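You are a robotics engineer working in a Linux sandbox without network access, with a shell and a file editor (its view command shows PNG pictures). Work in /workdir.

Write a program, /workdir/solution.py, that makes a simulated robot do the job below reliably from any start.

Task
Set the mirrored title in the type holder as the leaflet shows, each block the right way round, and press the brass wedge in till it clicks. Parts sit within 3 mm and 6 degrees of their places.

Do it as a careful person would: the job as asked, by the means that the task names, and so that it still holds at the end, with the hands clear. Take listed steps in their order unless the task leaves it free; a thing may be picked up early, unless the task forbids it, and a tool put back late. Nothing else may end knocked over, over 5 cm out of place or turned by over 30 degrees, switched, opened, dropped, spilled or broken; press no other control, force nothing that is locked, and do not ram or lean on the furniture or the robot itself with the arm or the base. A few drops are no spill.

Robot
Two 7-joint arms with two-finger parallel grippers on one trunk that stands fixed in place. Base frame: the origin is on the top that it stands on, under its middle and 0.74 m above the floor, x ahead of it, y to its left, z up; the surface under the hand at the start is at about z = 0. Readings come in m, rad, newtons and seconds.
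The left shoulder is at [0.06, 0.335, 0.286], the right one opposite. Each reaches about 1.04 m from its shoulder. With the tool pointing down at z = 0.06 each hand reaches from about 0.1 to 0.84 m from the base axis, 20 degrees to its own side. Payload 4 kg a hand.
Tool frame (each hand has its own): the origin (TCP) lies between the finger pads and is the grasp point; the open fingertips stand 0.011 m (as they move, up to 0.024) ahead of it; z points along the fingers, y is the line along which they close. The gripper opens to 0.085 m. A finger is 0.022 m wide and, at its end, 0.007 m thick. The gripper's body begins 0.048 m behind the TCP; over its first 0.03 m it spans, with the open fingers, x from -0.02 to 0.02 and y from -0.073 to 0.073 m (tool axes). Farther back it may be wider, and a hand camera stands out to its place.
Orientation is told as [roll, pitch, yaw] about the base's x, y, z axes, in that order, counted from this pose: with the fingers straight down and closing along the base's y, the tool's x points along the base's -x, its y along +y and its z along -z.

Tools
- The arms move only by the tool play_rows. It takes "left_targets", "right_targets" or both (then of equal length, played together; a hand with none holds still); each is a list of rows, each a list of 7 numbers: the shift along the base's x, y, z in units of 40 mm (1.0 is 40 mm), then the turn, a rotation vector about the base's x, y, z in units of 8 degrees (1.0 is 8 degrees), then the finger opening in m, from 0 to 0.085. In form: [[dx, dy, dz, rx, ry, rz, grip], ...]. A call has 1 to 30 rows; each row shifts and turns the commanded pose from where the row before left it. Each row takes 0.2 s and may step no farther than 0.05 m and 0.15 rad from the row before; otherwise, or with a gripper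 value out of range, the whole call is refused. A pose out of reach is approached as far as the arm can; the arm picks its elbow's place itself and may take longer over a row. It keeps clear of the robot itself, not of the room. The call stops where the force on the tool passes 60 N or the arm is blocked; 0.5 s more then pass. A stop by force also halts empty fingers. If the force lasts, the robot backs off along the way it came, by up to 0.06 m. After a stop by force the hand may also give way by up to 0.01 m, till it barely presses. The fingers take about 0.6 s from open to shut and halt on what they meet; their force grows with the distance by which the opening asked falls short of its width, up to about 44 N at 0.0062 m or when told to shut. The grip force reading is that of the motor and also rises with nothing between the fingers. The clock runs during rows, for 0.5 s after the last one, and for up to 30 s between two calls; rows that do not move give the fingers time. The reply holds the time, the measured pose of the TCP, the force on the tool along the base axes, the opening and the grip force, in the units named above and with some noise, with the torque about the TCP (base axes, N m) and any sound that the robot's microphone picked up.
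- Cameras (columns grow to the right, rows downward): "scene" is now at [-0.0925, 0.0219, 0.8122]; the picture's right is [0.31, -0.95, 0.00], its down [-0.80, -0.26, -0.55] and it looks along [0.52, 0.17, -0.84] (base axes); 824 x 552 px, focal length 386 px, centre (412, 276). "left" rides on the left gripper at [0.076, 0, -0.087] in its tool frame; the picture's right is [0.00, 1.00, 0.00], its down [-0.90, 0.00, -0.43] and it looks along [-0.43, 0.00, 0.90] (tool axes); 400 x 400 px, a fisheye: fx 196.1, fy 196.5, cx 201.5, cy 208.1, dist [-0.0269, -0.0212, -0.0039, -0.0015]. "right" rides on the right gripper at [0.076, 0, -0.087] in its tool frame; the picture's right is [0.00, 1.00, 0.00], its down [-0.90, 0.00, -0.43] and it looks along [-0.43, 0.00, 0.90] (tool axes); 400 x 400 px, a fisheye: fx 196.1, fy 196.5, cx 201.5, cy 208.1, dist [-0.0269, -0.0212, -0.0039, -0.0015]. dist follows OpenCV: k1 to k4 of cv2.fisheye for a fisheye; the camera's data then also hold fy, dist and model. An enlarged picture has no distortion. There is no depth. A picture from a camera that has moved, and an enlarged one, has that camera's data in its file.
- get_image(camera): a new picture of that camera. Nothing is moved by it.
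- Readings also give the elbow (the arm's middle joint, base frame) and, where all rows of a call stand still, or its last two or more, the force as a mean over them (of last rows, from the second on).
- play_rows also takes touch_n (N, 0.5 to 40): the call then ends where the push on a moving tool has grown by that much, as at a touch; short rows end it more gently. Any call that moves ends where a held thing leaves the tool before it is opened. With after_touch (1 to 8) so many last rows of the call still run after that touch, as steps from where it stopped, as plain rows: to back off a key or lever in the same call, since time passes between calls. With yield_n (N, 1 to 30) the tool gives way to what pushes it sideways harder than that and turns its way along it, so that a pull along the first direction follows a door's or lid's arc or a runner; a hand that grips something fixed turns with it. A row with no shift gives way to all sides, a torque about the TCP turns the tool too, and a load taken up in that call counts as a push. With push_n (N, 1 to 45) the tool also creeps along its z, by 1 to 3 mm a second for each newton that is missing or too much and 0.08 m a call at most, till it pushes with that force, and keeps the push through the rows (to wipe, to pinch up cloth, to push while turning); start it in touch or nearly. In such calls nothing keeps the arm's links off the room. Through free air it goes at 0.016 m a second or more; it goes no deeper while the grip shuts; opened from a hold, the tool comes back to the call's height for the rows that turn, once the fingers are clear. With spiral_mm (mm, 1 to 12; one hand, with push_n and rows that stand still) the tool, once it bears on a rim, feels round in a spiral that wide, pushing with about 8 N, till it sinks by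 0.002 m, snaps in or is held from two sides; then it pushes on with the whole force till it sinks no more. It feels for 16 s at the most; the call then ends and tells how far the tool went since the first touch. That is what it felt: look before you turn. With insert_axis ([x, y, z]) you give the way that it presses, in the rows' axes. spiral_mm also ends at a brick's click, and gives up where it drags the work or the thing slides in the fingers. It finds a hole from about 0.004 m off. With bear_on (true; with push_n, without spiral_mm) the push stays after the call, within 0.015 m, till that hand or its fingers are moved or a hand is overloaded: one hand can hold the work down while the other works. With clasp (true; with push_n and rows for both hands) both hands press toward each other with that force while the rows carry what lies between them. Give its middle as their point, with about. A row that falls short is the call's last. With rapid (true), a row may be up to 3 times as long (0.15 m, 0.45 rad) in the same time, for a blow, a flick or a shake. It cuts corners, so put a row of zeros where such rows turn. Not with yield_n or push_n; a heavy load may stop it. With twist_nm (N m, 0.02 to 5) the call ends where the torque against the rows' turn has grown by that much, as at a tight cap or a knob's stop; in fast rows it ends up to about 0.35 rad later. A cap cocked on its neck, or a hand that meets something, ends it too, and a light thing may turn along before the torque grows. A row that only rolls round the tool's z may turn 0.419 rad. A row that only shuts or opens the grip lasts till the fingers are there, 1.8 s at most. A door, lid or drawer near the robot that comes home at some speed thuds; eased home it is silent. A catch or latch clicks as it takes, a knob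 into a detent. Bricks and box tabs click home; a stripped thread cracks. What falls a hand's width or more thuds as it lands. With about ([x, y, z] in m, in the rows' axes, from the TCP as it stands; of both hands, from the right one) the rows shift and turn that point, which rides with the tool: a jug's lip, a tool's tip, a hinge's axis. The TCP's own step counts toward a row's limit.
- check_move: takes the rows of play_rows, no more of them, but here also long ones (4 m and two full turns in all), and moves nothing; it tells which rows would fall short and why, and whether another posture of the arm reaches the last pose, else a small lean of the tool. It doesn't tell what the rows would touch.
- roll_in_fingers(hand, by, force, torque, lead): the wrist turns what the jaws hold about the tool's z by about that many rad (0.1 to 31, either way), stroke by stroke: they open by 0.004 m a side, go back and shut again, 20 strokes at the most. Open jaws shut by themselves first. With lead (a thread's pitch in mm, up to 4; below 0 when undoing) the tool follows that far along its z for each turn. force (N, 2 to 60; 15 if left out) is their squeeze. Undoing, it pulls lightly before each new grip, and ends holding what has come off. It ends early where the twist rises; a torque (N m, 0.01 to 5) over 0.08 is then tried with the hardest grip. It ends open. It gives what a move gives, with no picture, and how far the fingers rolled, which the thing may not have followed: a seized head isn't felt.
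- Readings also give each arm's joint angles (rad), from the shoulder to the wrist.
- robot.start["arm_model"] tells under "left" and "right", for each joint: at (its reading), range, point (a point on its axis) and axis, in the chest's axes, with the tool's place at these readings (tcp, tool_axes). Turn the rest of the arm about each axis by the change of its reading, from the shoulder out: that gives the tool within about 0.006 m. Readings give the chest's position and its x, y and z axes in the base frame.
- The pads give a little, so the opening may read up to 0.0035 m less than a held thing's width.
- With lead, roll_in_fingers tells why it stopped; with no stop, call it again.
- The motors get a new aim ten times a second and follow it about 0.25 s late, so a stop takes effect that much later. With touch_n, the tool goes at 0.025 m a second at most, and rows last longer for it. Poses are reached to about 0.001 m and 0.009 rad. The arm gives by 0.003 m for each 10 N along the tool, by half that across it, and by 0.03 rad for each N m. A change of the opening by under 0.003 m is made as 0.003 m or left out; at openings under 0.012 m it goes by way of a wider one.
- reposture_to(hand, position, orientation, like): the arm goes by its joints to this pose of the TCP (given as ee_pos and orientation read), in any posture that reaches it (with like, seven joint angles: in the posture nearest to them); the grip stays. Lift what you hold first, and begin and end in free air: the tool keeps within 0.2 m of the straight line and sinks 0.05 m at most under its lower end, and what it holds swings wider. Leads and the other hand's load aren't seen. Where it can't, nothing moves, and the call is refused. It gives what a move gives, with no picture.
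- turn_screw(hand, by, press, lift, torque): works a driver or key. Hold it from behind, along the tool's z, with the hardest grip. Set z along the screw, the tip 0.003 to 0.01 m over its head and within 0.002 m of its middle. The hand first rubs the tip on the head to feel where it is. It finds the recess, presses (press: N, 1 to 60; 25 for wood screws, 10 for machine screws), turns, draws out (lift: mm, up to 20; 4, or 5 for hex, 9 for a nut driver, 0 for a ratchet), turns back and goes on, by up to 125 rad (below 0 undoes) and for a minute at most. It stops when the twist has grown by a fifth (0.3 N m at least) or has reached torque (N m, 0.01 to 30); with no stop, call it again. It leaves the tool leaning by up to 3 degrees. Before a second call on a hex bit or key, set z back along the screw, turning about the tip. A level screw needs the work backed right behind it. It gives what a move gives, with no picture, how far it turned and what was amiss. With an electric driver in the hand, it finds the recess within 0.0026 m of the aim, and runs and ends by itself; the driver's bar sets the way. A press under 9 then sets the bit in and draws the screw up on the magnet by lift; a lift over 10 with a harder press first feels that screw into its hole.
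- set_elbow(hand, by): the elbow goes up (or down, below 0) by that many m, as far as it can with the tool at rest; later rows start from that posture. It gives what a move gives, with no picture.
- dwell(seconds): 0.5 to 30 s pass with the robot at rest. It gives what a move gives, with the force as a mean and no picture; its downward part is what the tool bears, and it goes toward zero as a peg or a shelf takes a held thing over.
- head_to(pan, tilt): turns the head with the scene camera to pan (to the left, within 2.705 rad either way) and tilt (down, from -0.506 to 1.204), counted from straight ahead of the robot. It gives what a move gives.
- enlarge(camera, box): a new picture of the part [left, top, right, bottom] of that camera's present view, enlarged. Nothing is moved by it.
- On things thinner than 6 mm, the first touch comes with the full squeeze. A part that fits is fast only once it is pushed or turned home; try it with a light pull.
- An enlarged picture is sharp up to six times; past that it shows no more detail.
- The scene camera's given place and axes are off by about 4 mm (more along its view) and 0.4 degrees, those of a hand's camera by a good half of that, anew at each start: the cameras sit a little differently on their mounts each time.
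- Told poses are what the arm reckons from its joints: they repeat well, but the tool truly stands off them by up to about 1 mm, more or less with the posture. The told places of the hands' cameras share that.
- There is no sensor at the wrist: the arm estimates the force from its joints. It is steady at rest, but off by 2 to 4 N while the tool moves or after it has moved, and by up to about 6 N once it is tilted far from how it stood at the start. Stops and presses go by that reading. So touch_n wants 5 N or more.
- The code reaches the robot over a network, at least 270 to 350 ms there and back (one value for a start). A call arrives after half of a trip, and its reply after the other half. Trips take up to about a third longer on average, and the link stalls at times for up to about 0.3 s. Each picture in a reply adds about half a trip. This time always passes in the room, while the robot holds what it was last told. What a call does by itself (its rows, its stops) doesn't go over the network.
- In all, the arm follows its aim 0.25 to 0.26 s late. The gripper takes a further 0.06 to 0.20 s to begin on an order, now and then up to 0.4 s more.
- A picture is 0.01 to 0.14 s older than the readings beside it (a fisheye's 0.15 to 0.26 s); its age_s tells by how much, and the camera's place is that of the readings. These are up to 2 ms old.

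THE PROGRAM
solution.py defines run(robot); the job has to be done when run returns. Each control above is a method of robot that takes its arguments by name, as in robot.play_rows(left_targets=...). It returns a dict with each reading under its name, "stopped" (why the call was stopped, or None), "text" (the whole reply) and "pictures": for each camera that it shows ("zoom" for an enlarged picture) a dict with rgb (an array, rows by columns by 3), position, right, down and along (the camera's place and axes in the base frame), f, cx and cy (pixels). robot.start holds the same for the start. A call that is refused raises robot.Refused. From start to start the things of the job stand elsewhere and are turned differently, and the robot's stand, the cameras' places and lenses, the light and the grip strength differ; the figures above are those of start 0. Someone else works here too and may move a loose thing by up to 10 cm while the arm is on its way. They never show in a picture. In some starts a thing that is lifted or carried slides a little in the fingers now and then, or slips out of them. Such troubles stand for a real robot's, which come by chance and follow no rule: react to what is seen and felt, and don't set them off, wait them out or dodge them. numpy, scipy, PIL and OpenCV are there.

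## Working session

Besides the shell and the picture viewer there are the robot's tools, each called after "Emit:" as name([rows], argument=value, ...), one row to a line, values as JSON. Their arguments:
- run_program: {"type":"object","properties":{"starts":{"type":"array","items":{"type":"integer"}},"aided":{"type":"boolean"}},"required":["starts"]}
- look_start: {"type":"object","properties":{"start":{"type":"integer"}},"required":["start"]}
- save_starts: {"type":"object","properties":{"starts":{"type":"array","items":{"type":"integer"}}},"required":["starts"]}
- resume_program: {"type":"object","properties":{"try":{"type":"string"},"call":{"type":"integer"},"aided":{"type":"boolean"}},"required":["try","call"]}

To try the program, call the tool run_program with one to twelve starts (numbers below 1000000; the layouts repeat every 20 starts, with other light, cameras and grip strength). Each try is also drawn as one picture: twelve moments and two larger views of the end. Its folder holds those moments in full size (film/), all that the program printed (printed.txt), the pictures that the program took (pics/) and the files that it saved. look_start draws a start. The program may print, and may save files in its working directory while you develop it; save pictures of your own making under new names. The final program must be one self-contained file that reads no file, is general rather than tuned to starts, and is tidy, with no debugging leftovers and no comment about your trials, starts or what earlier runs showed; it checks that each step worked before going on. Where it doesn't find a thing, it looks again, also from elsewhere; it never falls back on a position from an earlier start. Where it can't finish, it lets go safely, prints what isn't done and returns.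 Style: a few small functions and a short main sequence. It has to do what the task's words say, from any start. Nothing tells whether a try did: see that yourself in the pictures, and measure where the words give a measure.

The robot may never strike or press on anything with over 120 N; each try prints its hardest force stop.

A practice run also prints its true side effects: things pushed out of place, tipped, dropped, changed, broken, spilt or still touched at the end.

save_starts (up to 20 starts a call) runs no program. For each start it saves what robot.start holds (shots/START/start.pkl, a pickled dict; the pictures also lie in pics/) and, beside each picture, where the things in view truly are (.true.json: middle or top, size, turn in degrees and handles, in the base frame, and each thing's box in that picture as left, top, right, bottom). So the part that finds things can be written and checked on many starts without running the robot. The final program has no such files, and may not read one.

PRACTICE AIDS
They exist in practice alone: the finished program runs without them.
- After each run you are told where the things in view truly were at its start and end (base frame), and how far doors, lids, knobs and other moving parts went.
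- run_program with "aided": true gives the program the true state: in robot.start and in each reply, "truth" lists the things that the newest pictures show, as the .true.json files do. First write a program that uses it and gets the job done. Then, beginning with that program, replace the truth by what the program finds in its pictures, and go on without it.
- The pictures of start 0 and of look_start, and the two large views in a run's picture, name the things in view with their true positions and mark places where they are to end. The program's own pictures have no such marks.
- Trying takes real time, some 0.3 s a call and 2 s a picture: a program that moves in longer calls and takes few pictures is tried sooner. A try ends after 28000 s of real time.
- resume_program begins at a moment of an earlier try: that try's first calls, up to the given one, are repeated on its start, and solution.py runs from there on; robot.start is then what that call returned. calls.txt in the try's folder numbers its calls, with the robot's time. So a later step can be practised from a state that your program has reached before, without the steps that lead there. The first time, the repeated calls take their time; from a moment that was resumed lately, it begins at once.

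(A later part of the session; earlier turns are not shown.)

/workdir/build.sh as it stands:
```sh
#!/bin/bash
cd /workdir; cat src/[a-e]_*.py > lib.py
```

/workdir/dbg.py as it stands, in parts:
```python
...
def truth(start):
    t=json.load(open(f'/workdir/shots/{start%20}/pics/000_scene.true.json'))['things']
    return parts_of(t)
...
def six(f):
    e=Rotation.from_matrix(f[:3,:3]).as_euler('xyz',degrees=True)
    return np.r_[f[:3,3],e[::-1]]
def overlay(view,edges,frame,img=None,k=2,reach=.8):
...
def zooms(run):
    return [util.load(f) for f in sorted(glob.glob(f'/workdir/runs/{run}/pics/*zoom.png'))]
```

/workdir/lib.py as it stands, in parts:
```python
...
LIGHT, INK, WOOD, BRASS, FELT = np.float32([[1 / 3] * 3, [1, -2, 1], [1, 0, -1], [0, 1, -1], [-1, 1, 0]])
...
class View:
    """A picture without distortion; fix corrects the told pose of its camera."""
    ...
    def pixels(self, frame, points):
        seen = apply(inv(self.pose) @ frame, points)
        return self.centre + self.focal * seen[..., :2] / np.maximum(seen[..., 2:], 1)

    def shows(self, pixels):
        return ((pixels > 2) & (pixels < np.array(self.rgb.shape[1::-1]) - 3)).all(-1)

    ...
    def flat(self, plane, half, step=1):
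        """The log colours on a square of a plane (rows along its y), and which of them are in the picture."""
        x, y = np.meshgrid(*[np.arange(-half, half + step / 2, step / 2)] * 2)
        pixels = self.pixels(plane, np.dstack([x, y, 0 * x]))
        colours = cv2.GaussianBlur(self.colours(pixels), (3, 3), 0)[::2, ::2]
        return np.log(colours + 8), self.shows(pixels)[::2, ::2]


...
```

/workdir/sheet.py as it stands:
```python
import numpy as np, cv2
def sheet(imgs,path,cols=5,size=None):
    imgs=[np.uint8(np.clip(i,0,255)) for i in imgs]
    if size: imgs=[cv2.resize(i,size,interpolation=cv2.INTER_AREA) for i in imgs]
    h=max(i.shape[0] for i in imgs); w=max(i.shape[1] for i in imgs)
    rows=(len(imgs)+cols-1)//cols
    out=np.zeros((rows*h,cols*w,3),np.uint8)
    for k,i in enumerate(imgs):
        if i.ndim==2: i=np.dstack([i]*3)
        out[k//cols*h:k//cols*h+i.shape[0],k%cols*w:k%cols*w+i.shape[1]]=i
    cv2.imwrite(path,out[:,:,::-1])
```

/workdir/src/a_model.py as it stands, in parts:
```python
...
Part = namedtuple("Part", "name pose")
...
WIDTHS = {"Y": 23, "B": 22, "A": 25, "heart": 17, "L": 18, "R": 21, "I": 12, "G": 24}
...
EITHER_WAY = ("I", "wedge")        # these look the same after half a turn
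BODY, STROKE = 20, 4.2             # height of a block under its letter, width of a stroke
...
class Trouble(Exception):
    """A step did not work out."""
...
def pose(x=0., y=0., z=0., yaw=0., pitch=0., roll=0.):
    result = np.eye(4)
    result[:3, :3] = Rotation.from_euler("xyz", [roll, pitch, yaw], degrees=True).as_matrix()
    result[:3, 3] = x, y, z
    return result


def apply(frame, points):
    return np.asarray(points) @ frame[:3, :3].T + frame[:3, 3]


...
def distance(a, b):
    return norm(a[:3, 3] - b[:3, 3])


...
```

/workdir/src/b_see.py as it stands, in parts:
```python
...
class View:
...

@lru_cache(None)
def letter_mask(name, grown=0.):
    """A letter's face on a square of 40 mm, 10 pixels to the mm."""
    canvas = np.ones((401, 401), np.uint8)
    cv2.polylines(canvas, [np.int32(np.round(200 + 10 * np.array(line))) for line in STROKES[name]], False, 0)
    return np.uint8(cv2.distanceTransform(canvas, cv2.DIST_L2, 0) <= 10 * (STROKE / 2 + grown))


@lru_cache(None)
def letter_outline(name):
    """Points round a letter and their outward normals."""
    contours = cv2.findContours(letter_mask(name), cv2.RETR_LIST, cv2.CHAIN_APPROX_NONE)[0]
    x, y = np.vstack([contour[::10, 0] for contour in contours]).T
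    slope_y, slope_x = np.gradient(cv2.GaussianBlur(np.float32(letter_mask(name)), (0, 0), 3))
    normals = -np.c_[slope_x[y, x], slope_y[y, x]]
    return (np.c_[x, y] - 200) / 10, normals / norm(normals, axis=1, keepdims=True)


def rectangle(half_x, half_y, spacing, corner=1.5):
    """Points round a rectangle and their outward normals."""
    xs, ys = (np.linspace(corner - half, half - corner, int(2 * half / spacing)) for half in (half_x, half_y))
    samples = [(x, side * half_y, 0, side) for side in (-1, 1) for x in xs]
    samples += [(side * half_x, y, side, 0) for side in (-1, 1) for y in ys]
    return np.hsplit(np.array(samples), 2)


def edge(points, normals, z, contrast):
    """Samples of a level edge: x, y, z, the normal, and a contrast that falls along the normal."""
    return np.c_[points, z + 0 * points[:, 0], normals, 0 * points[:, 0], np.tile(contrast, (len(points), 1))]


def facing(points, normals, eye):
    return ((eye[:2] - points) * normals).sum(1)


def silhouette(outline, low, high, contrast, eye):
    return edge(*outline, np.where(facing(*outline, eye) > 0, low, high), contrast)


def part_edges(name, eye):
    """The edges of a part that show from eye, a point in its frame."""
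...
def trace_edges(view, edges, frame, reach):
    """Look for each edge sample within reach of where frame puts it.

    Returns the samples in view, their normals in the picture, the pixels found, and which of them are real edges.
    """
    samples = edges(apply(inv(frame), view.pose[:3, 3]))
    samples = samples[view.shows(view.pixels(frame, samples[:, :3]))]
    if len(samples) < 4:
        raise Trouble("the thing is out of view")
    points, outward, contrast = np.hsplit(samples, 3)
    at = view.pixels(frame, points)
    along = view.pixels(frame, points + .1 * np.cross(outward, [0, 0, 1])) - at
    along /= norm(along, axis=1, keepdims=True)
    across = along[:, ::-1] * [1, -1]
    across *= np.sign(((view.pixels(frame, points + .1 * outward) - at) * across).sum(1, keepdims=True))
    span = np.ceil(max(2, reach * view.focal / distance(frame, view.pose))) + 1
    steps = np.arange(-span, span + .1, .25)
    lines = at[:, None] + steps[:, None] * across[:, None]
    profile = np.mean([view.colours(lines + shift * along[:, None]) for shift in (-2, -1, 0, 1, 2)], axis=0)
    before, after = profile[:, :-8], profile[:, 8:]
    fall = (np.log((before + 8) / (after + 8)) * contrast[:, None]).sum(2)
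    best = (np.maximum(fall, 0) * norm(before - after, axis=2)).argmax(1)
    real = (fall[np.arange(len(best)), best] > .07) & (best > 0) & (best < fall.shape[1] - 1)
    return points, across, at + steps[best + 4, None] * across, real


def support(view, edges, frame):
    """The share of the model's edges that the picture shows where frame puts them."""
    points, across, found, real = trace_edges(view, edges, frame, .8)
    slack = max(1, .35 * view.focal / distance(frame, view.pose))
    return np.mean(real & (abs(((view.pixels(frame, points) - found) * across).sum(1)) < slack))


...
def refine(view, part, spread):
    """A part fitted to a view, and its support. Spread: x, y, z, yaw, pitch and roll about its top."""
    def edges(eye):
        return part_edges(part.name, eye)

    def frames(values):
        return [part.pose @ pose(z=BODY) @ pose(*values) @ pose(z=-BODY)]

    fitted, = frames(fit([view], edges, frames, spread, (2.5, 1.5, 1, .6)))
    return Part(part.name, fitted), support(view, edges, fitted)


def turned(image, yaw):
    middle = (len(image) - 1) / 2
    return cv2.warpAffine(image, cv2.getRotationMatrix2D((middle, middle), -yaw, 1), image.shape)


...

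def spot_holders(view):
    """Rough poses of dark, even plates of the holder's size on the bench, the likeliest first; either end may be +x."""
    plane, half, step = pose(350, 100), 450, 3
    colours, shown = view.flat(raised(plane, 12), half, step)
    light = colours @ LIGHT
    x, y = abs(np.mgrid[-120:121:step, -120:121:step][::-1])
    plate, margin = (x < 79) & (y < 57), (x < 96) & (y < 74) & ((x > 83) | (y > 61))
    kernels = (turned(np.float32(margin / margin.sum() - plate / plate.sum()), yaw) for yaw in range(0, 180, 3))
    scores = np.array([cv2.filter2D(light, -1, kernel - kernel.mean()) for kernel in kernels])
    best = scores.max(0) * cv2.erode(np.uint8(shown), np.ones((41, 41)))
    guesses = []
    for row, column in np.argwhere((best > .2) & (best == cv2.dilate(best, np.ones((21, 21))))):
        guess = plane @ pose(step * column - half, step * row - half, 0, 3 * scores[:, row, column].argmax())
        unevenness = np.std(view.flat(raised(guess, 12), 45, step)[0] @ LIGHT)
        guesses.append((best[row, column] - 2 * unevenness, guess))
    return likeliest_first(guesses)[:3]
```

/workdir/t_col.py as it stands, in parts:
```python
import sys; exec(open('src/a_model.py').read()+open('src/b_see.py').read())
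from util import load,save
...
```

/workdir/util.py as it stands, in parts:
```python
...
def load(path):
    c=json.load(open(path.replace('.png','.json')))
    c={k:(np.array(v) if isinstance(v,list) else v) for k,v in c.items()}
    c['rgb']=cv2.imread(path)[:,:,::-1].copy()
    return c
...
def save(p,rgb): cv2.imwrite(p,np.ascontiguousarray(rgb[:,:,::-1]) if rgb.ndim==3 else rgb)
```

View /workdir/v/a.png

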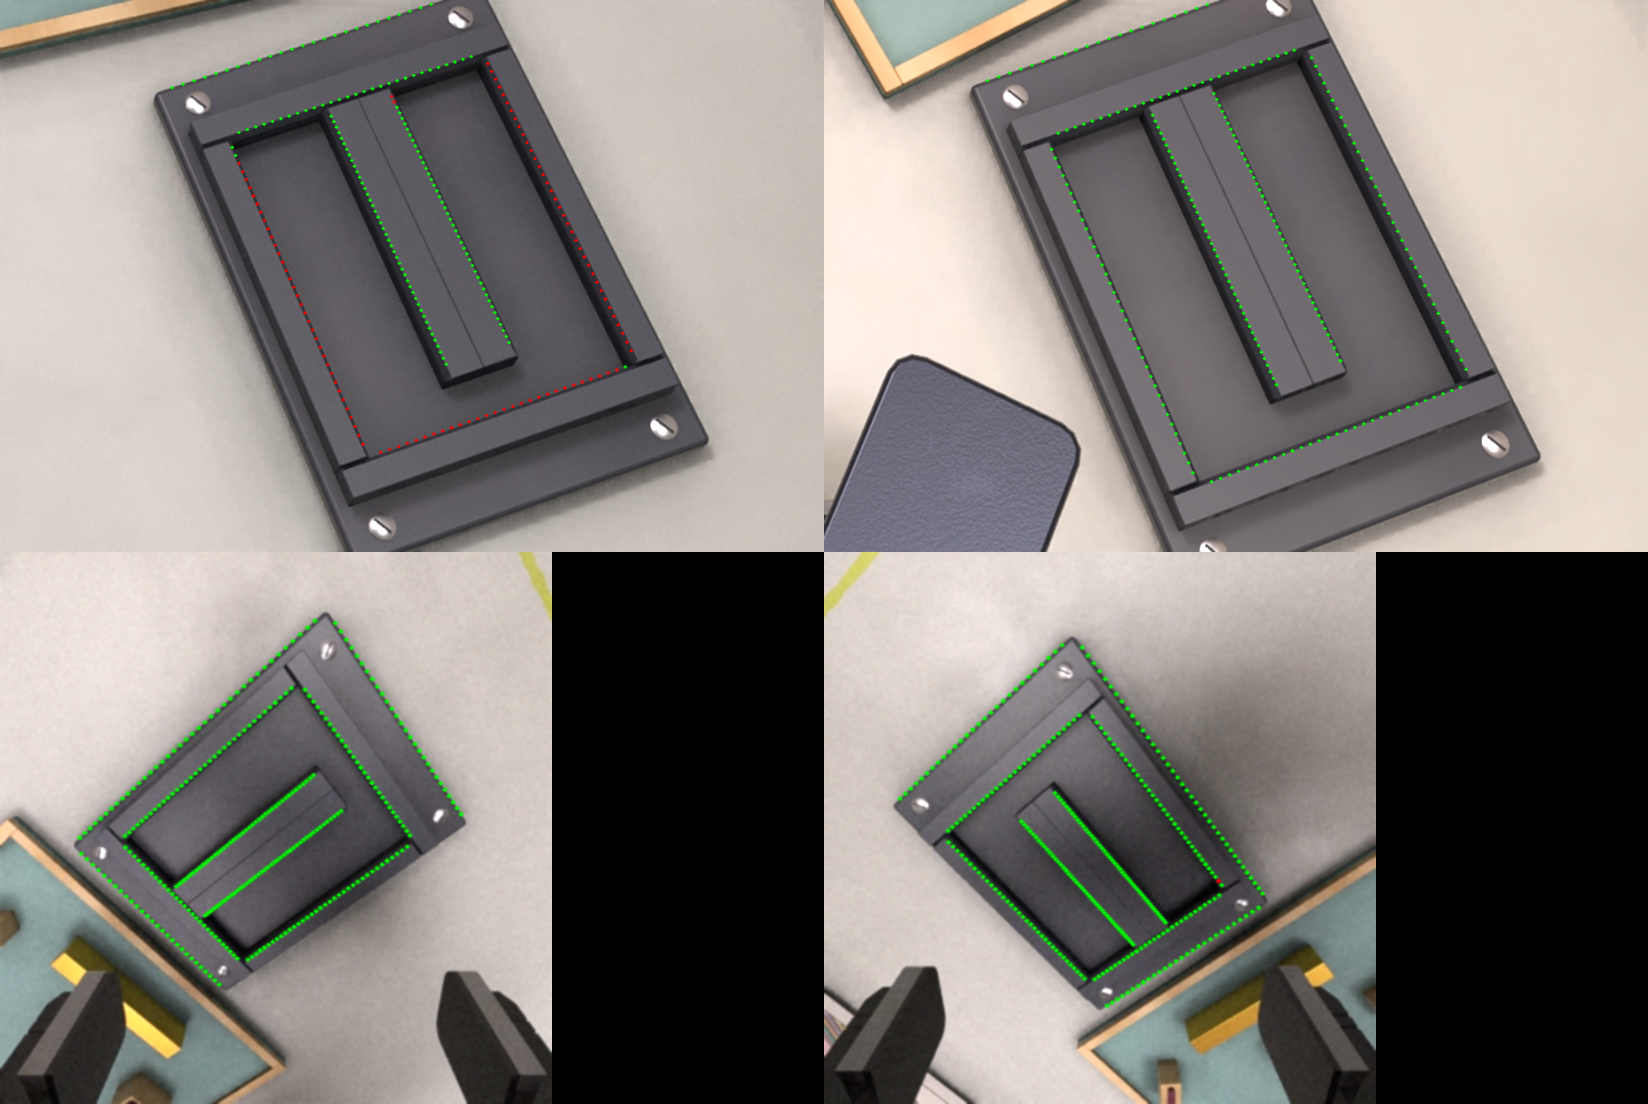

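```bash
cd /workdir; cat > t3.py <<'EOF'
from dbg import *
import pickle
ims=[]
def stats(v,parts):
    o=[]
    for p in parts:
        if not v.shows(v.pixels(p.pose,np.array([[-15,-15,0],[15,15,23],[15,-15,0],[-15,15,23.]]))).all(): continue
        if p.name=='wedge':
            c,_=v.flat(p.pose@pose(z=21),3); print('     wedge',np.exp(c.mean((0,1)))-8,(c@BRASS).mean().round(2),(c@INK).mean().round(2),(c@WOOD).mean().round(2)); continue
        c,_=v.flat(p.pose@pose(z=22),11); k=c@INK
        o.append(np.percentile(k,[10,90]))
    print('  ',np.round(np.median(o,0),2))
for s in (2,5,8,12,14,15):
    run=f'007_start{s}'; Z=zooms(run)
    v=View(Z[4]); T=truth(s)
    b=np.mean([p.pose[:3,3] for p in T],0)
    c,sh=v.flat(pose(b[0],b[1],21),150)
    ims+=[(np.exp(c)-8)[::-1],np.clip((c@INK)[::-1]*400+100,0,255),np.clip((c@BRASS)[::-1]*200,0,255)]
sheet(ims,'v/a.png',6)
EOF
python t3.py
```

```text
(no output)
```

View /workdir/v/a.png

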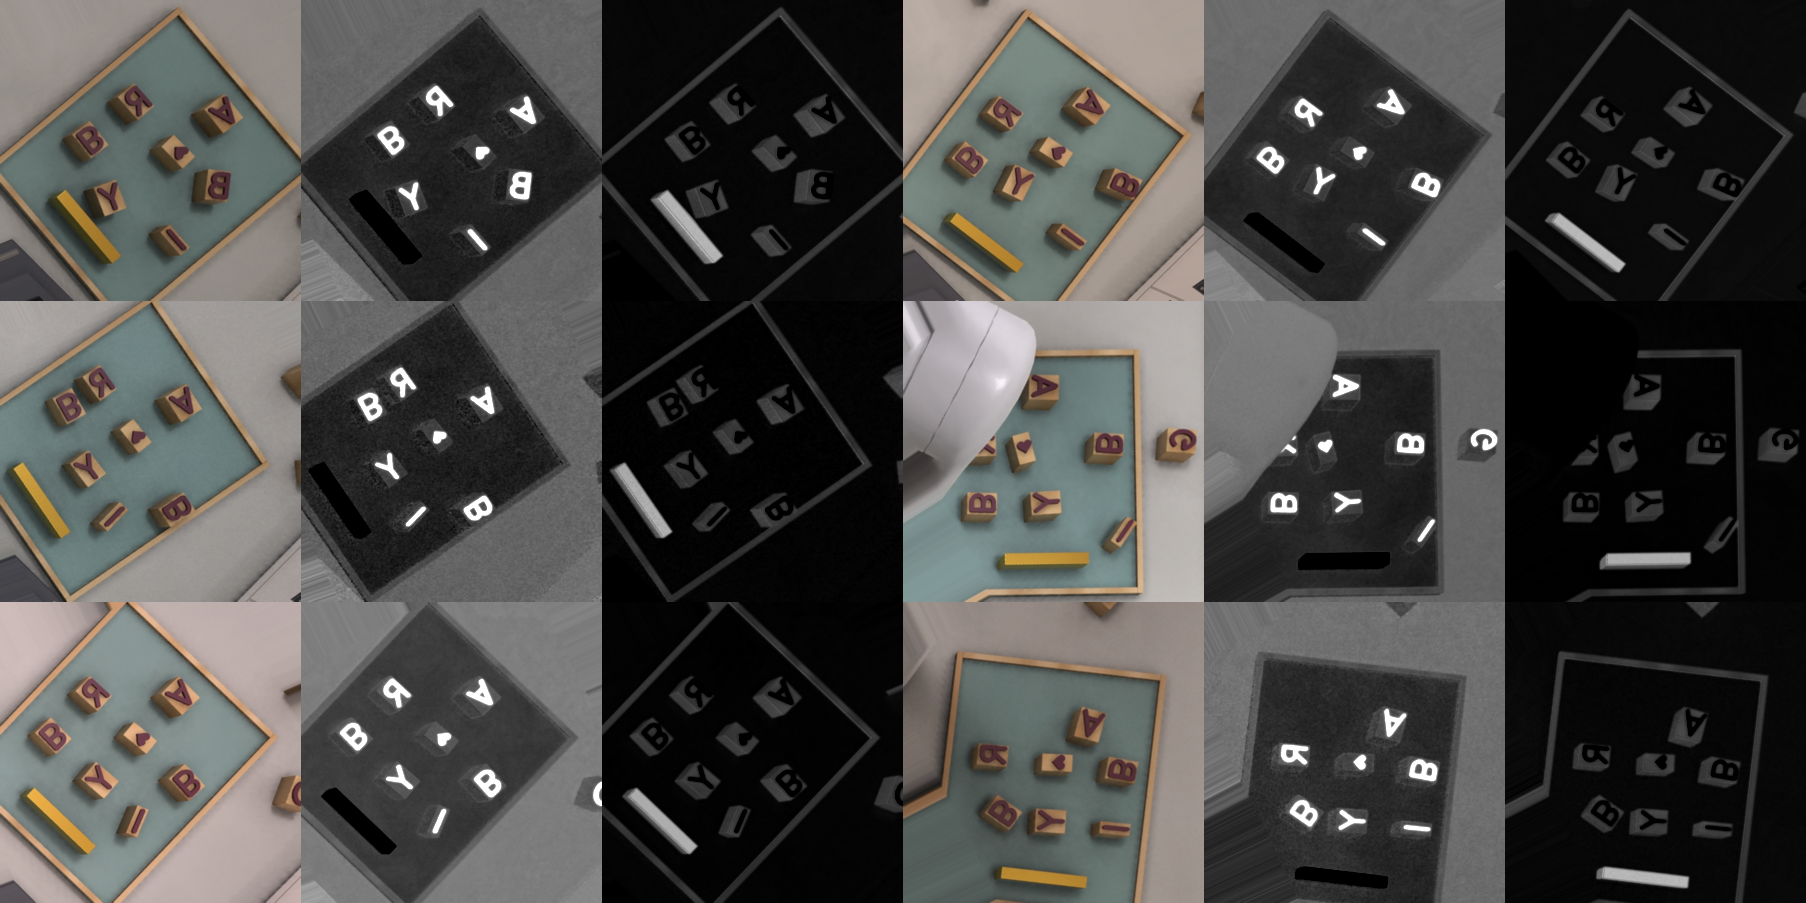

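```bash
cd /workdir; python - <<'EOF'
s=open('src/b_see.py').read()
i=s.index('@lru_cache(None)\ndef letter_kernel'); j=s.index('def spot_holders')
s=s[:i]+'''@lru_cache(None)
def template(name, yaw):
    """Rewards colour on a letter, or on the wedge, and punishes it close around; 1 pixel to the mm."""
    if name == "wedge":
        x, y = abs(np.mgrid[-55:56, -55:56][::-1])
        core, rest = (x < 41) & (y < 6), (x < 53) & (y < 18) & ((x > 46) | (y > 12))
        return turned(np.float32(core / core.sum() - rest / rest.sum()), yaw)
    x, y = abs(np.mgrid[-200:201, -200:201][::-1]) / 10
    core, rest = letter_mask(name, -.7), (x < WIDTHS[name] / 2) & (y < 15) & ~letter_mask(name, 1.5)
    kernel = cv2.blur(np.float32(100 * (core / core.sum() - 1.5 * rest / rest.sum())), (10, 10))
    return turned(kernel, yaw)[::10, ::10].copy()


def spot_parts(view, plane, half, names):
    """Rough poses of parts whose feet stand near a square of a plane, the likeliest first."""
    colours, shown = view.flat(plane @ pose(z=BODY + 1), half)
    ink = np.float32(shown * np.clip((colours @ INK - .14) / .2, 0, 1))
    brass = np.float32(shown * np.clip((colours @ BRASS - .4) / .3, 0, 1))
    guesses = []
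    for name in names:
        yaws = range(0, 180, 5) if name in EITHER_WAY else range(0, 360, 10)
        scores = np.array([cv2.filter2D(brass if name == "wedge" else ink, -1, template(name, yaw),
                                        borderType=cv2.BORDER_CONSTANT) for yaw in yaws])
        best = cv2.GaussianBlur(scores.max(0), (0, 0), 2 if name == "wedge" else .5)
        for row, column in np.argwhere((best > .45) & (best == cv2.dilate(best, np.ones((15, 15))))):
            place = pose(column - half, row - half, 0, yaws[scores[:, row, column].argmax()])
            guesses.append((best[row, column], Part(name, plane @ place)))
    return likeliest_first(guesses)


def find_parts(view, plane, half, names=(*WIDTHS, "wedge")):
    """The upright parts near a square of a plane whose edges bear them out."""
    fits = []
    for guess in spot_parts(view, plane, half, names):
        if not any(score > .85 and distance(part.pose, guess.pose) < 10 for score, part in fits):
            fits.append(refine(view, guess, (4, 4, 4, 8, .5, .5)))
    found = []
    for part in likeliest_first(fit for fit in fits if fit[0] > .55):
        if all(distance(part.pose, other.pose) > 10 for other in found):
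            found.append(part)
    return found


'''+s[j:]
s=s.replace('''    """A letter's face on a square of 40 mm, 10 pixels to the mm."""''','''    """A letter's face on a square of 40 mm, 10 pixels to the mm."""''')
s=s.replace("return np.uint8(cv2.distanceTransform(canvas, cv2.DIST_L2, 0) <= 10 * (STROKE / 2 + grown))","return cv2.distanceTransform(canvas, cv2.DIST_L2, 0) <= 10 * (STROKE / 2 + grown)")
s=s.replace("cv2.findContours(letter_mask(name), ","cv2.findContours(np.uint8(letter_mask(name)), ")
s=s.replace('''    """A part fitted to a view, and its support. Spread: x, y, z, yaw, pitch and roll about its top."""''','''    """The support for a part fitted to a view, and that part. Spread: x, y, z, yaw, pitch and roll about its top."""''')
s=s.replace("return Part(part.name, fitted), support(view, edges, fitted)","return support(view, edges, fitted), Part(part.name, fitted)")
open('src/b_see.py','w').write(s)
EOF
./build.sh; cat > t4.py <<'EOF'
from dbg import *
import time
ims=[]
for s in (2,5,8,12,14,15):
    run=f'007_start{s}'
    pic=util.load(sorted(glob.glob(f'runs/{run}/pics/*scene.png'))[1])
    h=spot_holders(View(pic))[0]
    if h[1,0]>0: h=h@pose(yaw=180)
    Z=zooms(run); T=truth(s); print('start',s)
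    for z,(x,y) in zip(Z[1:7],product((-440,-220,0),(-210,50))):
        v=View(z); t=time.time()
        plane=h@pose(x,y,3)
        G=spot_parts(v,plane,135,(*WIDTHS,'wedge'))
        F=find_parts(v,plane,135)
        o=f'  {x},{y} {len(G)} {time.time()-t:.1f}s'
        img=None
        for p in F:
            tt=min(T,key=lambda q:distance(q.pose,p.pose)); e=six(p.pose)-six(tt.pose); per=180 if p.name in EITHER_WAY else 360
            ed=lambda eye:part_edges(p.name,eye)
            o+=f" {p.name}{'' if p.name==tt.name else '!!!'}:{support(v,ed,p.pose):.2f}({e[0]:.0f},{e[1]:.0f},{e[2]:.0f},{(e[3]+per/2)%per-per/2:.0f})"
            img=overlay(v,ed,p.pose,img,k=2)
        if F: print(o)
        if s==8 and (x,y)==(-220,50): util.save('v/a.png',img)
EOF
python t4.py
```

```text
start 2
  -440,-210 11 6.7s L:0.99(6,-3,4,-0)
  -440,50 30 4.6s G:0.90(10,-6,5,-0) A:0.88(12,-3,0,0)
  -220,-210 25 4.7s L:0.99(6,-3,4,-0) G!!!:0.60(11,-3,-2,0)
  -220,50 100 5.1s B:0.99(9,-4,1,0) I:0.98(11,-5,-2,0) R:0.98(10,-3,0,0) Y:0.96(10,-4,-2,-0) wedge:0.95(11,-3,-6,0) B:0.94(13,-4,-1,-0) heart:0.92(11,-3,-1,0) A:0.91(12,-3,-0,-0) G:0.90(10,-5,4,-1)
start 5
  -440,-210 8 4.0s L:0.96(-1,4,-1,-0)
  -440,50 18 4.4s A:0.95(1,5,-5,-0) G:0.93(-3,4,0,-0)
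  -220,-210 8 4.0s L:0.95(-2,3,0,-0)
  -220,50 88 4.5s I:0.99(1,4,-5,-0) Y:0.98(1,4,-5,-0) R:0.98(1,4,-6,-0) B:0.97(1,4,-5,-0) heart:0.97(-0,4,-4,-0) A:0.97(0,5,-5,-0) B:0.91(1,4,-5,1)
start 8
  -440,50 28 3.5s G:0.96(0,4,1,0) L:0.94(1,4,0,0)
  -220,-210 29 4.1s B:0.98(5,4,-4,-0) R:0.97(5,4,-5,0)
  -220,50 80 4.0s Y:0.99(5,5,-5,0) I:0.99(5,5,-5,0) heart:0.98(5,5,-5,0) R:0.98(5,4,-5,1) B:0.97(5,4,-5,-0) G:0.96(-0,4,2,1) A:0.96(5,4,-5,0) B:0.90(6,5,-6,-0)
start 12
  -220,-210 14 3.3s B:0.96(-3,0,-6,-0)
  -220,50 82 3.9s B:0.96(-3,0,-6,-0) Y:0.95(-3,0,-6,-0) B:0.94(-3,-0,-6,0) heart:0.93(-3,0,-5,-0) I:0.93(-3,-0,-5,0) A:0.85(-3,0,-6,-0) G:0.83(-7,-3,0,-0)
start 14
  -440,50 40 3.2s L:0.99(4,-4,0,-0) A:0.97(7,-3,-4,0) G:0.95(6,-3,-2,0)
  -220,-210 34 3.2s B:1.00(6,-3,-4,0) R:0.99(6,-2,-4,0)
  -220,50 68 3.4s I:1.00(7,-3,-4,-0) Y:0.99(6,-3,-4,0) heart:0.98(7,-3,-4,0) A:0.96(7,-2,-4,0) B:0.95(7,-3,-4,0) G:0.95(6,-3,-1,0)
start 15
  -440,50 13 3.0s G:0.86(-0,-0,1,1)
  -220,-210 15 3.1s R:0.98(0,-0,-2,0)
  -220,50 77 3.4s B:1.00(0,-1,-0,-0) Y:0.99(1,-1,-1,0) I:0.99(3,-0,-3,0) B:0.97(2,-0,-2,0) R:0.96(0,-0,-2,0) A:0.96(1,-0,-1,-0) heart:0.95(1,0,-1,0) wedge:0.55(0,-1,-0,0)
```

View /workdir/v/a.png

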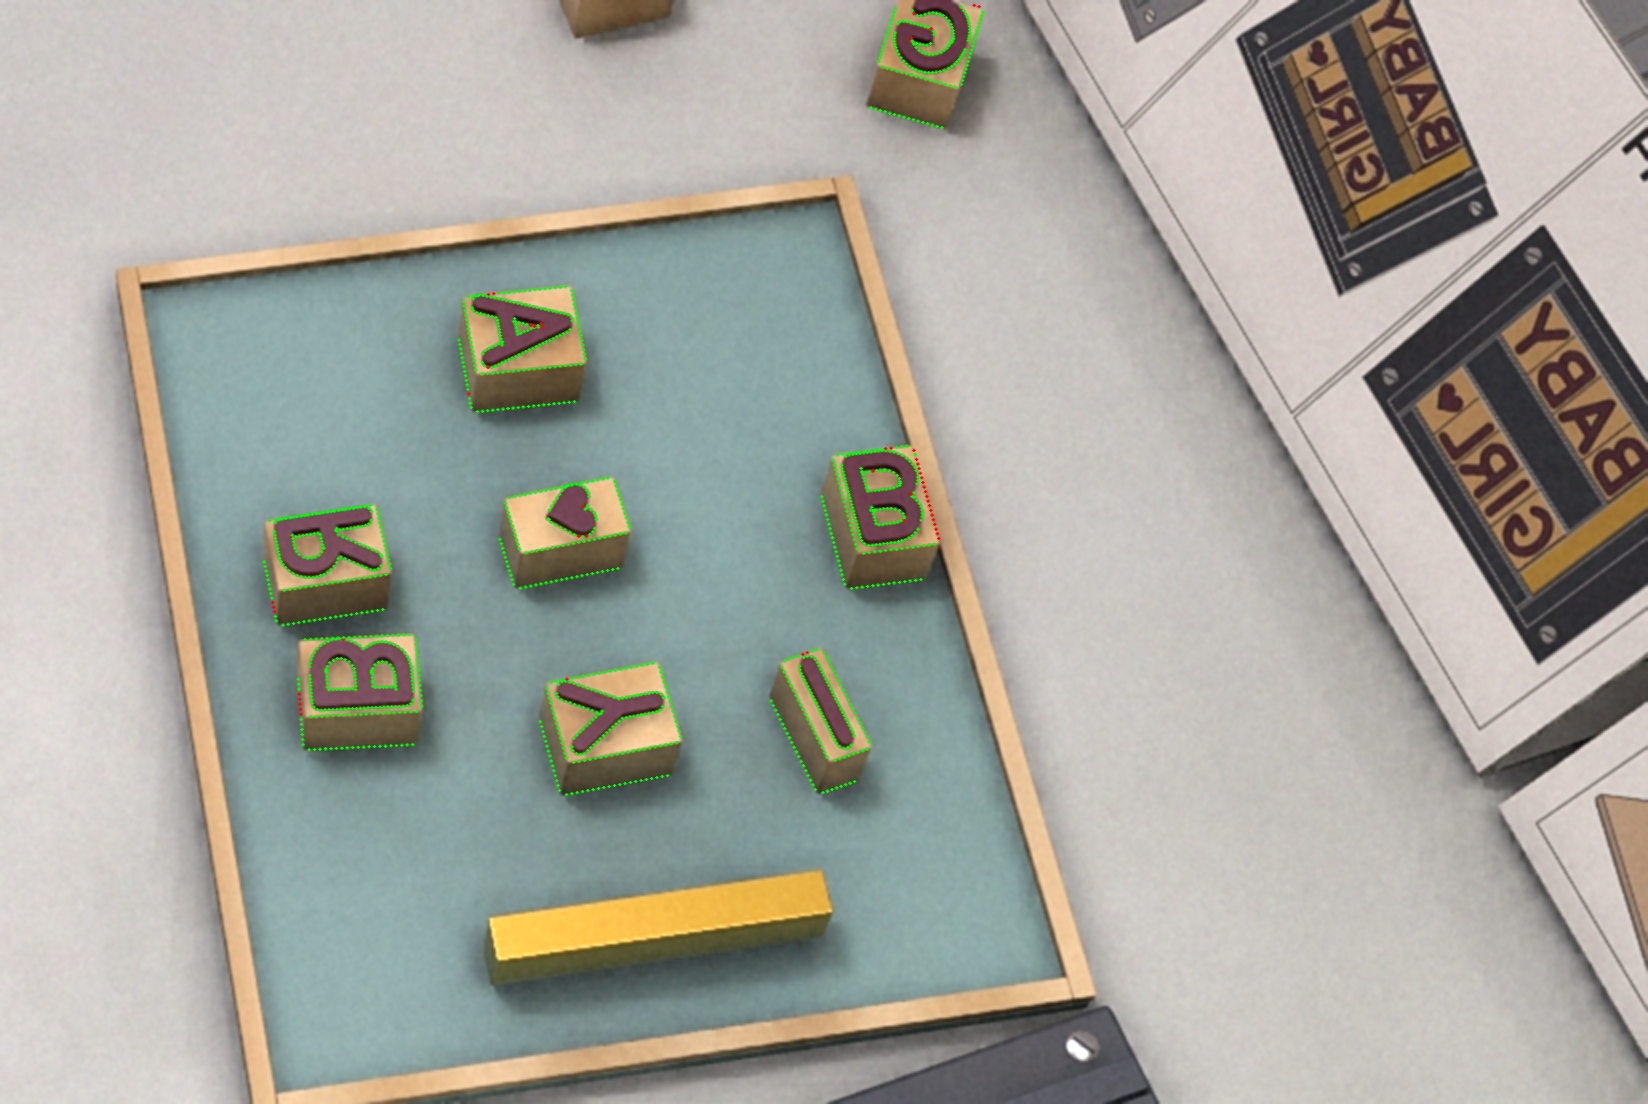

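```bash
cd /workdir; python - <<'EOF'
s=open('src/b_see.py').read()
i=s.index('def spot_parts'); j=s.index('def spot_holders')
s=s[:i]+'''def spot_parts(view, plane, half):
    """For each patch of ink or brass over a square of a plane, the parts that it may be, the likeliest first."""
    for names, height, contrast, level, reach in ((WIDTHS, 21, INK, .24, 8), (["wedge"], 11, BRASS, .6, 30)):
        colours, shown = view.flat(plane @ pose(z=height), half + 45)
        colour = np.float32(shown * np.clip(1.2 * (colours @ contrast / level - 1) + .5, 0, 1))
        _, _, stats, middles = cv2.connectedComponentsWithStats(np.uint8(colour > .5))
        for area, middle in zip(stats[1:, cv2.CC_STAT_AREA], middles[1:]):
            if area < 40 or max(abs(middle - half - 45)) > half:
                continue
            guesses = []
            for name in names:
                patch = cv2.getRectSubPix(colour, (len(template(name, 0)) + 2 * reach,) * 2, tuple(middle))
                for yaws in [range(0, 180, 5)] if name in EITHER_WAY else [range(0, 180, 10), range(180, 360, 10)]:
                    scores = np.array([cv2.matchTemplate(patch, template(name, yaw), cv2.TM_CCORR) for yaw in yaws])
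                    turn, row, column = np.unravel_index(scores.argmax(), scores.shape)
                    x, y = middle + (column, row) - reach - half - 45
                    guesses.append((scores.max(), Part(name, plane @ pose(x, y, 0, yaws[turn]))))
            yield likeliest_first(guess for guess in guesses if guess[0] > .35)[:3]


def find_parts(view, plane, half):
    """The upright parts on a square of a plane whose edges bear them out."""
    found = []
    for guesses in spot_parts(view, plane, half):
        fits = [refine(view, guess, (4, 4, 4, 8, .5, .5)) for guess in guesses]
        for part in likeliest_first(fit for fit in fits if fit[0] > .65)[:1]:
            if all(distance(part.pose, other.pose) > 10 for other in found):
                found.append(part)
    return found


'''+s[j:]
s=s.replace("fit([view], edges, frames, spread, (2.5, 1.5, 1, .6))","fit([view], edges, frames, spread, (6, 4) * (part.name == \"wedge\") + (2.5, 1.5, 1, .6))")
s=s.replace('''    Returns the samples in view, their normals in the picture, the pixels found, and which of them are real edges.
    """
    samples = edges(apply(inv(frame), view.pose[:3, 3]))
    samples = samples[view.shows(view.pixels(frame, samples[:, :3]))]
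    if len(samples) < 4:
        raise Trouble("the thing is out of view")
    points, outward, contrast = np.hsplit(samples, 3)
''','''    Returns the samples, their normals in the picture, the pixels found, and which of them are real edges.
    """
    points, outward, contrast = np.hsplit(edges(apply(inv(frame), view.pose[:3, 3])), 3)
''').replace("real = (fall[np.arange(len(best)), best] > .07) & (best > 0) & (best < fall.shape[1] - 1)","real = (fall[np.arange(len(best)), best] > .07) & (best > 0) & (best < fall.shape[1] - 1) & view.shows(at)")
s=s.replace("@lru_cache(None)\ndef template","@lru_cache(None)\ndef template")
open('src/b_see.py','w').write(s)
EOF
./build.sh; sed -i "s/G=spot_parts(v,plane,135,(\*WIDTHS,'wedge'))/G=[]/" t4.py; python t4.py
cat > t5.py <<'EOF'
from dbg import *
import pickle,time,re
L=pickle.load(open('runs/005_start0/log.pkl','rb')); L4=pickle.load(open('runs/004_start0/log.pkl','rb'))
T=truth(0); ims=[]
for z in [L[4*i] for i in range(10)]+L4[18:]:
    v=View(z)
    c=util.hit(z,200,200,.02)*1000
    t=time.time(); F=find_parts(v,pose(c[0],c[1],3),60); o=f'{time.time()-t:.1f}'
    img=None
    for p in F:
        tt=min(T,key=lambda q:distance(q.pose,p.pose)); e=six(p.pose)-six(tt.pose); per=180 if p.name in EITHER_WAY else 360
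        ed=lambda eye:part_edges(p.name,eye)
        o+=f" {p.name}{'' if p.name==tt.name else '!!!'}:{support(v,ed,p.pose):.2f}({e[0]:.1f},{e[1]:.1f},{e[2]:.1f},{(e[3]+per/2)%per-per/2:.1f},{e[4]:.1f},{e[5]:.1f})"
        img=overlay(v,ed,p.pose,img,k=1)
    print(o); ims.append(img if img is not None else z['rgb'])
sheet(ims[:10]+ims[-2:],'v/b.png',4)
EOF
python t5.py
```

```text
start 2
  -440,-210 0 1.0s L:0.99(6,-3,4,-0)
  -440,50 0 0.4s A:0.90(13,-3,-1,0) G:0.89(10,-6,4,-0)
  -220,-210 0 0.2s L:0.99(6,-3,4,-0)
  -220,50 0 1.2s B:0.99(9,-4,1,0) R:0.97(10,-2,-1,0) Y:0.97(10,-4,-2,-0) A:0.91(12,-3,-1,0) heart:0.94(11,-3,-1,0) B:0.96(13,-4,-1,0) I:0.99(11,-5,-2,0) G:0.90(10,-5,4,-1) wedge:0.93(14,-5,-7,0)
start 5
  -440,-210 0 0.2s L:0.97(-1,4,-1,-0)
  -440,50 0 0.2s G:0.94(-3,4,0,-0)
  -220,-210 0 0.2s L:0.95(-1,3,-0,-0)
  -220,50 0 1.1s R:0.98(1,4,-5,-1) B:0.98(1,4,-5,-0) A:0.96(0,5,-5,-0) Y:0.98(1,4,-6,-0) heart:0.97(-1,4,-4,-1) B:0.91(1,4,-5,1) I:0.99(1,4,-5,-0)
start 8
  -440,50 0 0.3s L:0.94(0,4,1,0) G:0.93(0,4,1,0)
  -220,-210 0 0.4s B:0.96(4,4,-4,0) R:0.97(5,4,-5,0)
  -220,50 0 1.2s R:0.98(5,4,-5,1) Y:1.00(5,5,-5,0) A:0.97(5,4,-5,1) heart:0.99(5,4,-5,1) I:0.99(5,5,-5,0) B:0.91(5,5,-5,-0) G:0.82(-0,4,2,0)
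start 12
  -220,-210 0 0.2s B:0.96(-3,0,-6,-0)
  -220,50 0 1.2s B:0.97(-3,0,-6,-0) heart:0.94(-3,0,-5,-0) A:0.85(-3,-0,-6,0) Y:0.96(-3,0,-6,-0) B:0.95(-4,-1,-5,-0) I:0.92(-3,-0,-5,0) G:0.82(-7,-3,0,-0)
start 14
  -440,50 0 0.5s A:0.97(7,-3,-3,0) L:0.99(4,-4,0,-0) G:0.94(6,-3,-2,0)
  -220,-210 0 0.4s R:0.98(6,-2,-4,0) B:1.00(6,-3,-4,0)
  -220,50 0 1.0s A:0.97(7,-3,-3,0) Y:0.99(6,-3,-4,0) heart:0.98(7,-3,-4,0) B:0.96(7,-3,-4,0) I:1.00(7,-3,-4,-0) G:0.94(6,-3,-1,0)
start 15
  -440,50 0 0.2s G:0.86(-0,-0,1,1)
  -220,-210 0 0.2s R:0.91(0,-0,-2,0)
  -220,50 0 1.1s R:0.96(0,-0,-1,0) B:1.00(0,-1,-0,-0) Y:1.00(2,-1,-1,0) heart:0.96(1,0,-1,0) A:0.97(1,-0,-0,-0) I:1.00(3,-0,-4,0) B:0.97(2,-0,-2,0)
1.0 Y:0.99(-0.6,-0.9,-2.2,0.3,0.1,-0.1)
0.2 B:0.95(-0.8,0.8,-2.3,0.0,0.0,-0.1)
0.2 A:0.95(0.0,0.9,-2.4,0.2,-0.1,-0.1)
0.2 B:0.95(-0.3,1.1,-2.3,-0.0,0.0,-0.0)
0.2 heart:0.94(-0.4,1.8,-2.5,0.0,-0.1,-0.1)
0.2 L:0.99(-0.7,1.0,-2.2,-0.1,0.0,-0.0)
0.2 R:0.97(0.3,1.7,-2.5,-0.1,-0.0,-0.2)
0.2 I:1.00(-0.4,1.6,-2.2,0.0,0.1,0.1)
0.2 G:0.94(-0.9,-1.2,-2.1,-0.2,0.0,0.1)
0.1 wedge:0.93(-6.8,3.9,-9.9,0.2,0.2,0.0)
0.2 Y:1.00(-0.1,-1.1,-1.7,0.2,0.1,0.0)
0.2 Y:0.99(-0.5,-1.1,-2.6,0.4,0.1,0.0)
0.2 B:1.00(-0.4,-1.0,-2.1,0.1,0.0,0.0)
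0.2 B:0.98(-0.6,-1.1,-2.1,0.1,-0.1,-0.0)
0.0
0.0
0.2 B:1.00(-0.4,1.3,-1.9,0.0,0.1,0.0)
0.2 B:0.95(-0.2,1.3,-2.3,0.0,0.2,-0.1)
0.2 heart:0.98(-0.9,1.6,-1.9,0.2,0.0,-0.0)
0.2 heart:0.94(-0.4,1.8,-3.1,-0.0,-0.1,0.0)
0.2 L:1.00(-0.7,1.2,-1.7,-0.1,0.2,0.1)
0.2 L:0.99(-0.4,1.5,-2.2,-0.1,0.1,-0.0)
0.2 R:1.00(-0.1,1.7,-1.8,-0.1,0.2,-0.0)
0.2 R:0.95(0.4,1.9,-2.8,-0.1,0.1,-0.2)
0.2 I:1.00(-0.8,-0.2,-1.5,0.2,0.1,-0.0)
0.2 I:1.00(-1.3,-0.5,-2.8,0.3,0.1,0.0)
0.3 G:0.99(-0.6,-1.2,-1.9,-0.1,0.0,0.1)
0.3 G:0.93(-0.5,-1.3,-2.6,-0.3,-0.1,0.0)
0.2 Y:0.84(0.1,-0.9,-2.8,0.3,0.5,-0.0) wedge:0.96(-0.5,-0.7,-3.1,0.3,-0.0,-0.0)
0.3 wedge:0.92(-1.0,-4.5,-9.0,0.3,0.1,-0.2)
```

View /workdir/v/b.png

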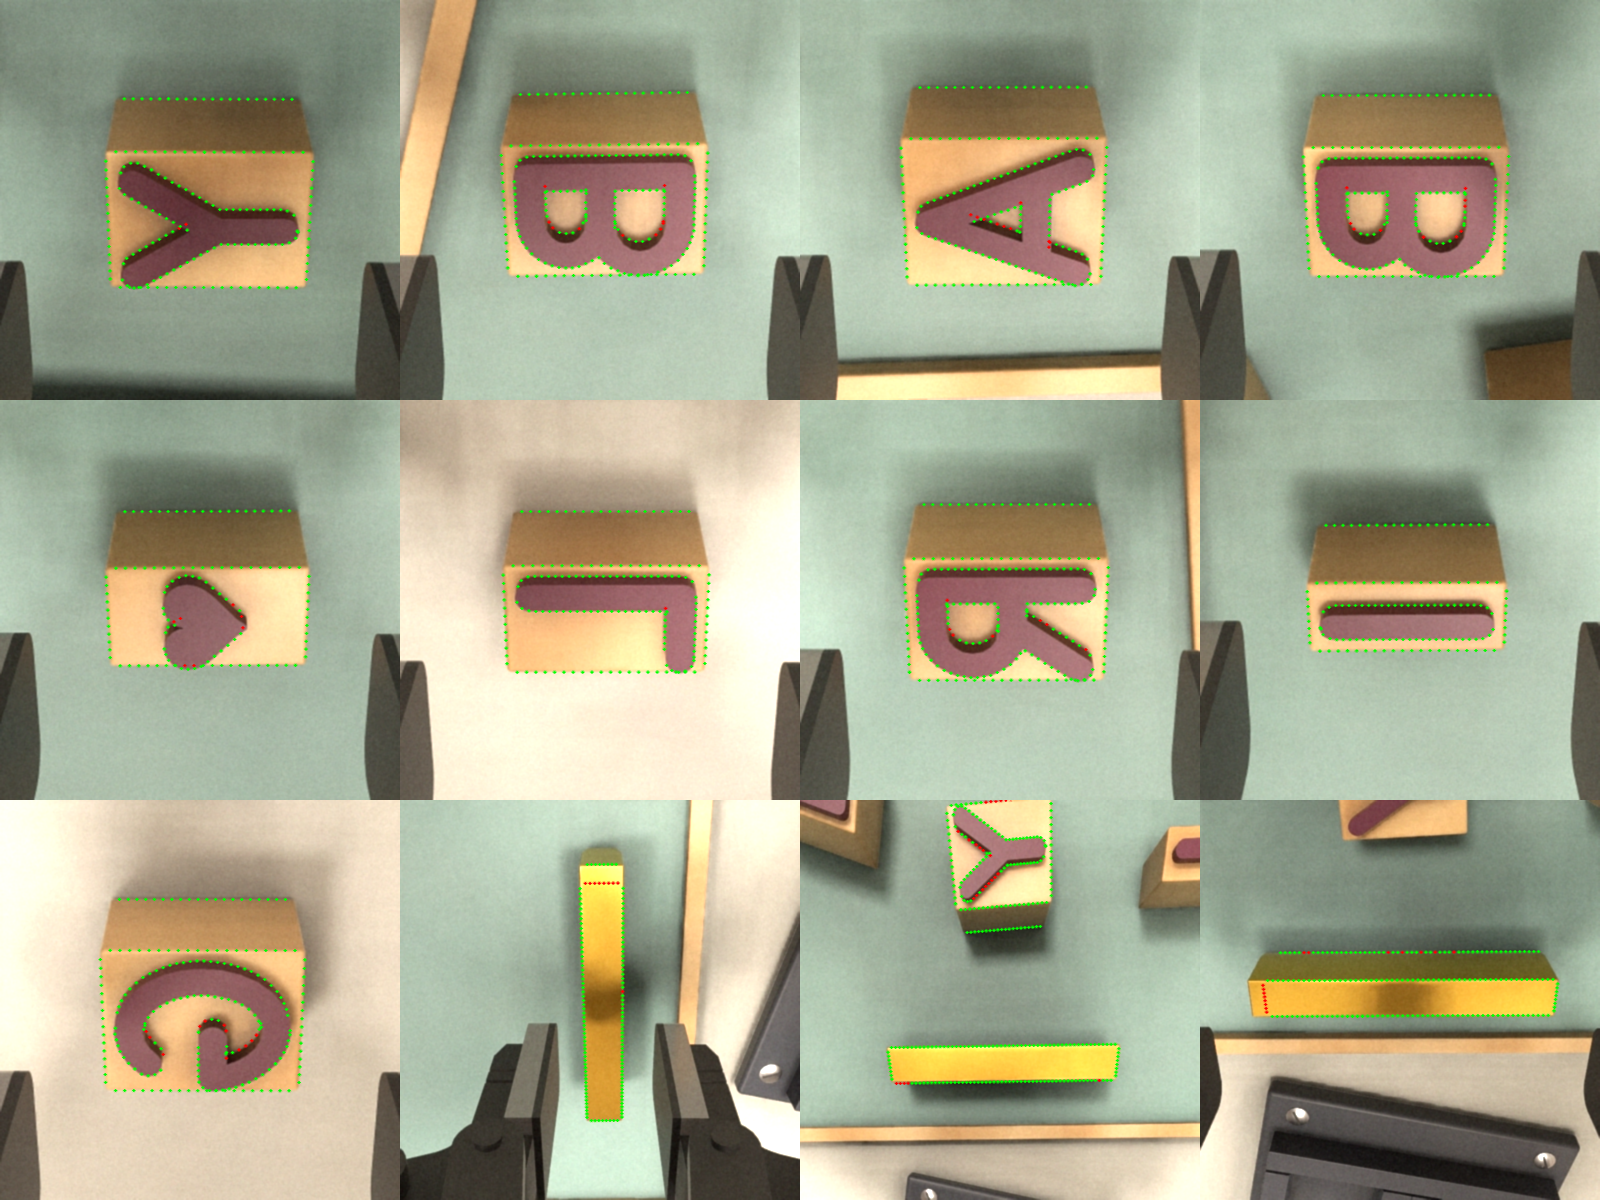

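```bash
cd /workdir; cat > t6.py <<'EOF'
from dbg import *
ims=[]
for s in (2,5,8,12,14,15):
    run=f'007_start{s}'
    Z=zooms(run); T=truth(s); v=View(Z[4]); w=T[-1]
    plane=pose(*w.pose[:2,3],3)
    for g in spot_parts(v,plane,30):
        for p in g:
            if p.name=='wedge':
                sc,q=refine(v,p,(4,4,4,8,.5,.5)); print(s,six(inv(w.pose)@p.pose),sc,six(inv(w.pose)@q.pose))
                img=overlay(v,lambda e:part_edges('wedge',e),q.pose,k=2); c=(v.pixels(w.pose,np.zeros(3))*2).astype(int)
                ims.append(cv2.getRectSubPix(img,(500,400),tuple(map(float,c))))
    c,_=v.flat(pose(*w.pose[:2,3],11),8); print('  brass',np.percentile(c@BRASS,[50,90]))
sheet(ims,'v/a.png',3)
EOF
python t6.py
```

```text
2 [ 12.3    7.93  -3.   180.     0.     0.  ] 0.9270833333333334 [  12.45    7.26   -7.47 -179.81   -0.     -0.74]
  brass [0.59 0.89]
5 [  -0.12    4.28   -3.   -178.      0.      0.  ] 0.4270833333333333 [ -2.31   3.06  -5.19 179.74   0.01  -0.2 ]
  brass [0.73 0.93]
8 [   0.8     8.37   -3.   -179.      0.      0.  ] 0.4891304347826087 [  -0.43    6.67   -5.31 -179.55   -0.01   -0.23]
  brass [0.37 0.85]
12 [-1.92  1.62 -3.   -1.    0.    0.  ] 0.4114583333333333 [-3.67  0.23 -5.63 -0.18  0.    0.2 ]
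  brass [0.84 0.87]
14 [  8.91   4.85  -3.   179.     0.     0.  ] 0.4479166666666667 [   6.7     3.16   -4.85 -179.61    0.03   -0.23]
  brass [0.67 0.86]
15 [   3.36    0.26   -3.   -178.      0.      0.  ] 0.3382352941176471 [   1.23    0.29   -2.87 -177.34    0.1    -0.05]
  brass [0.88 0.91]
```

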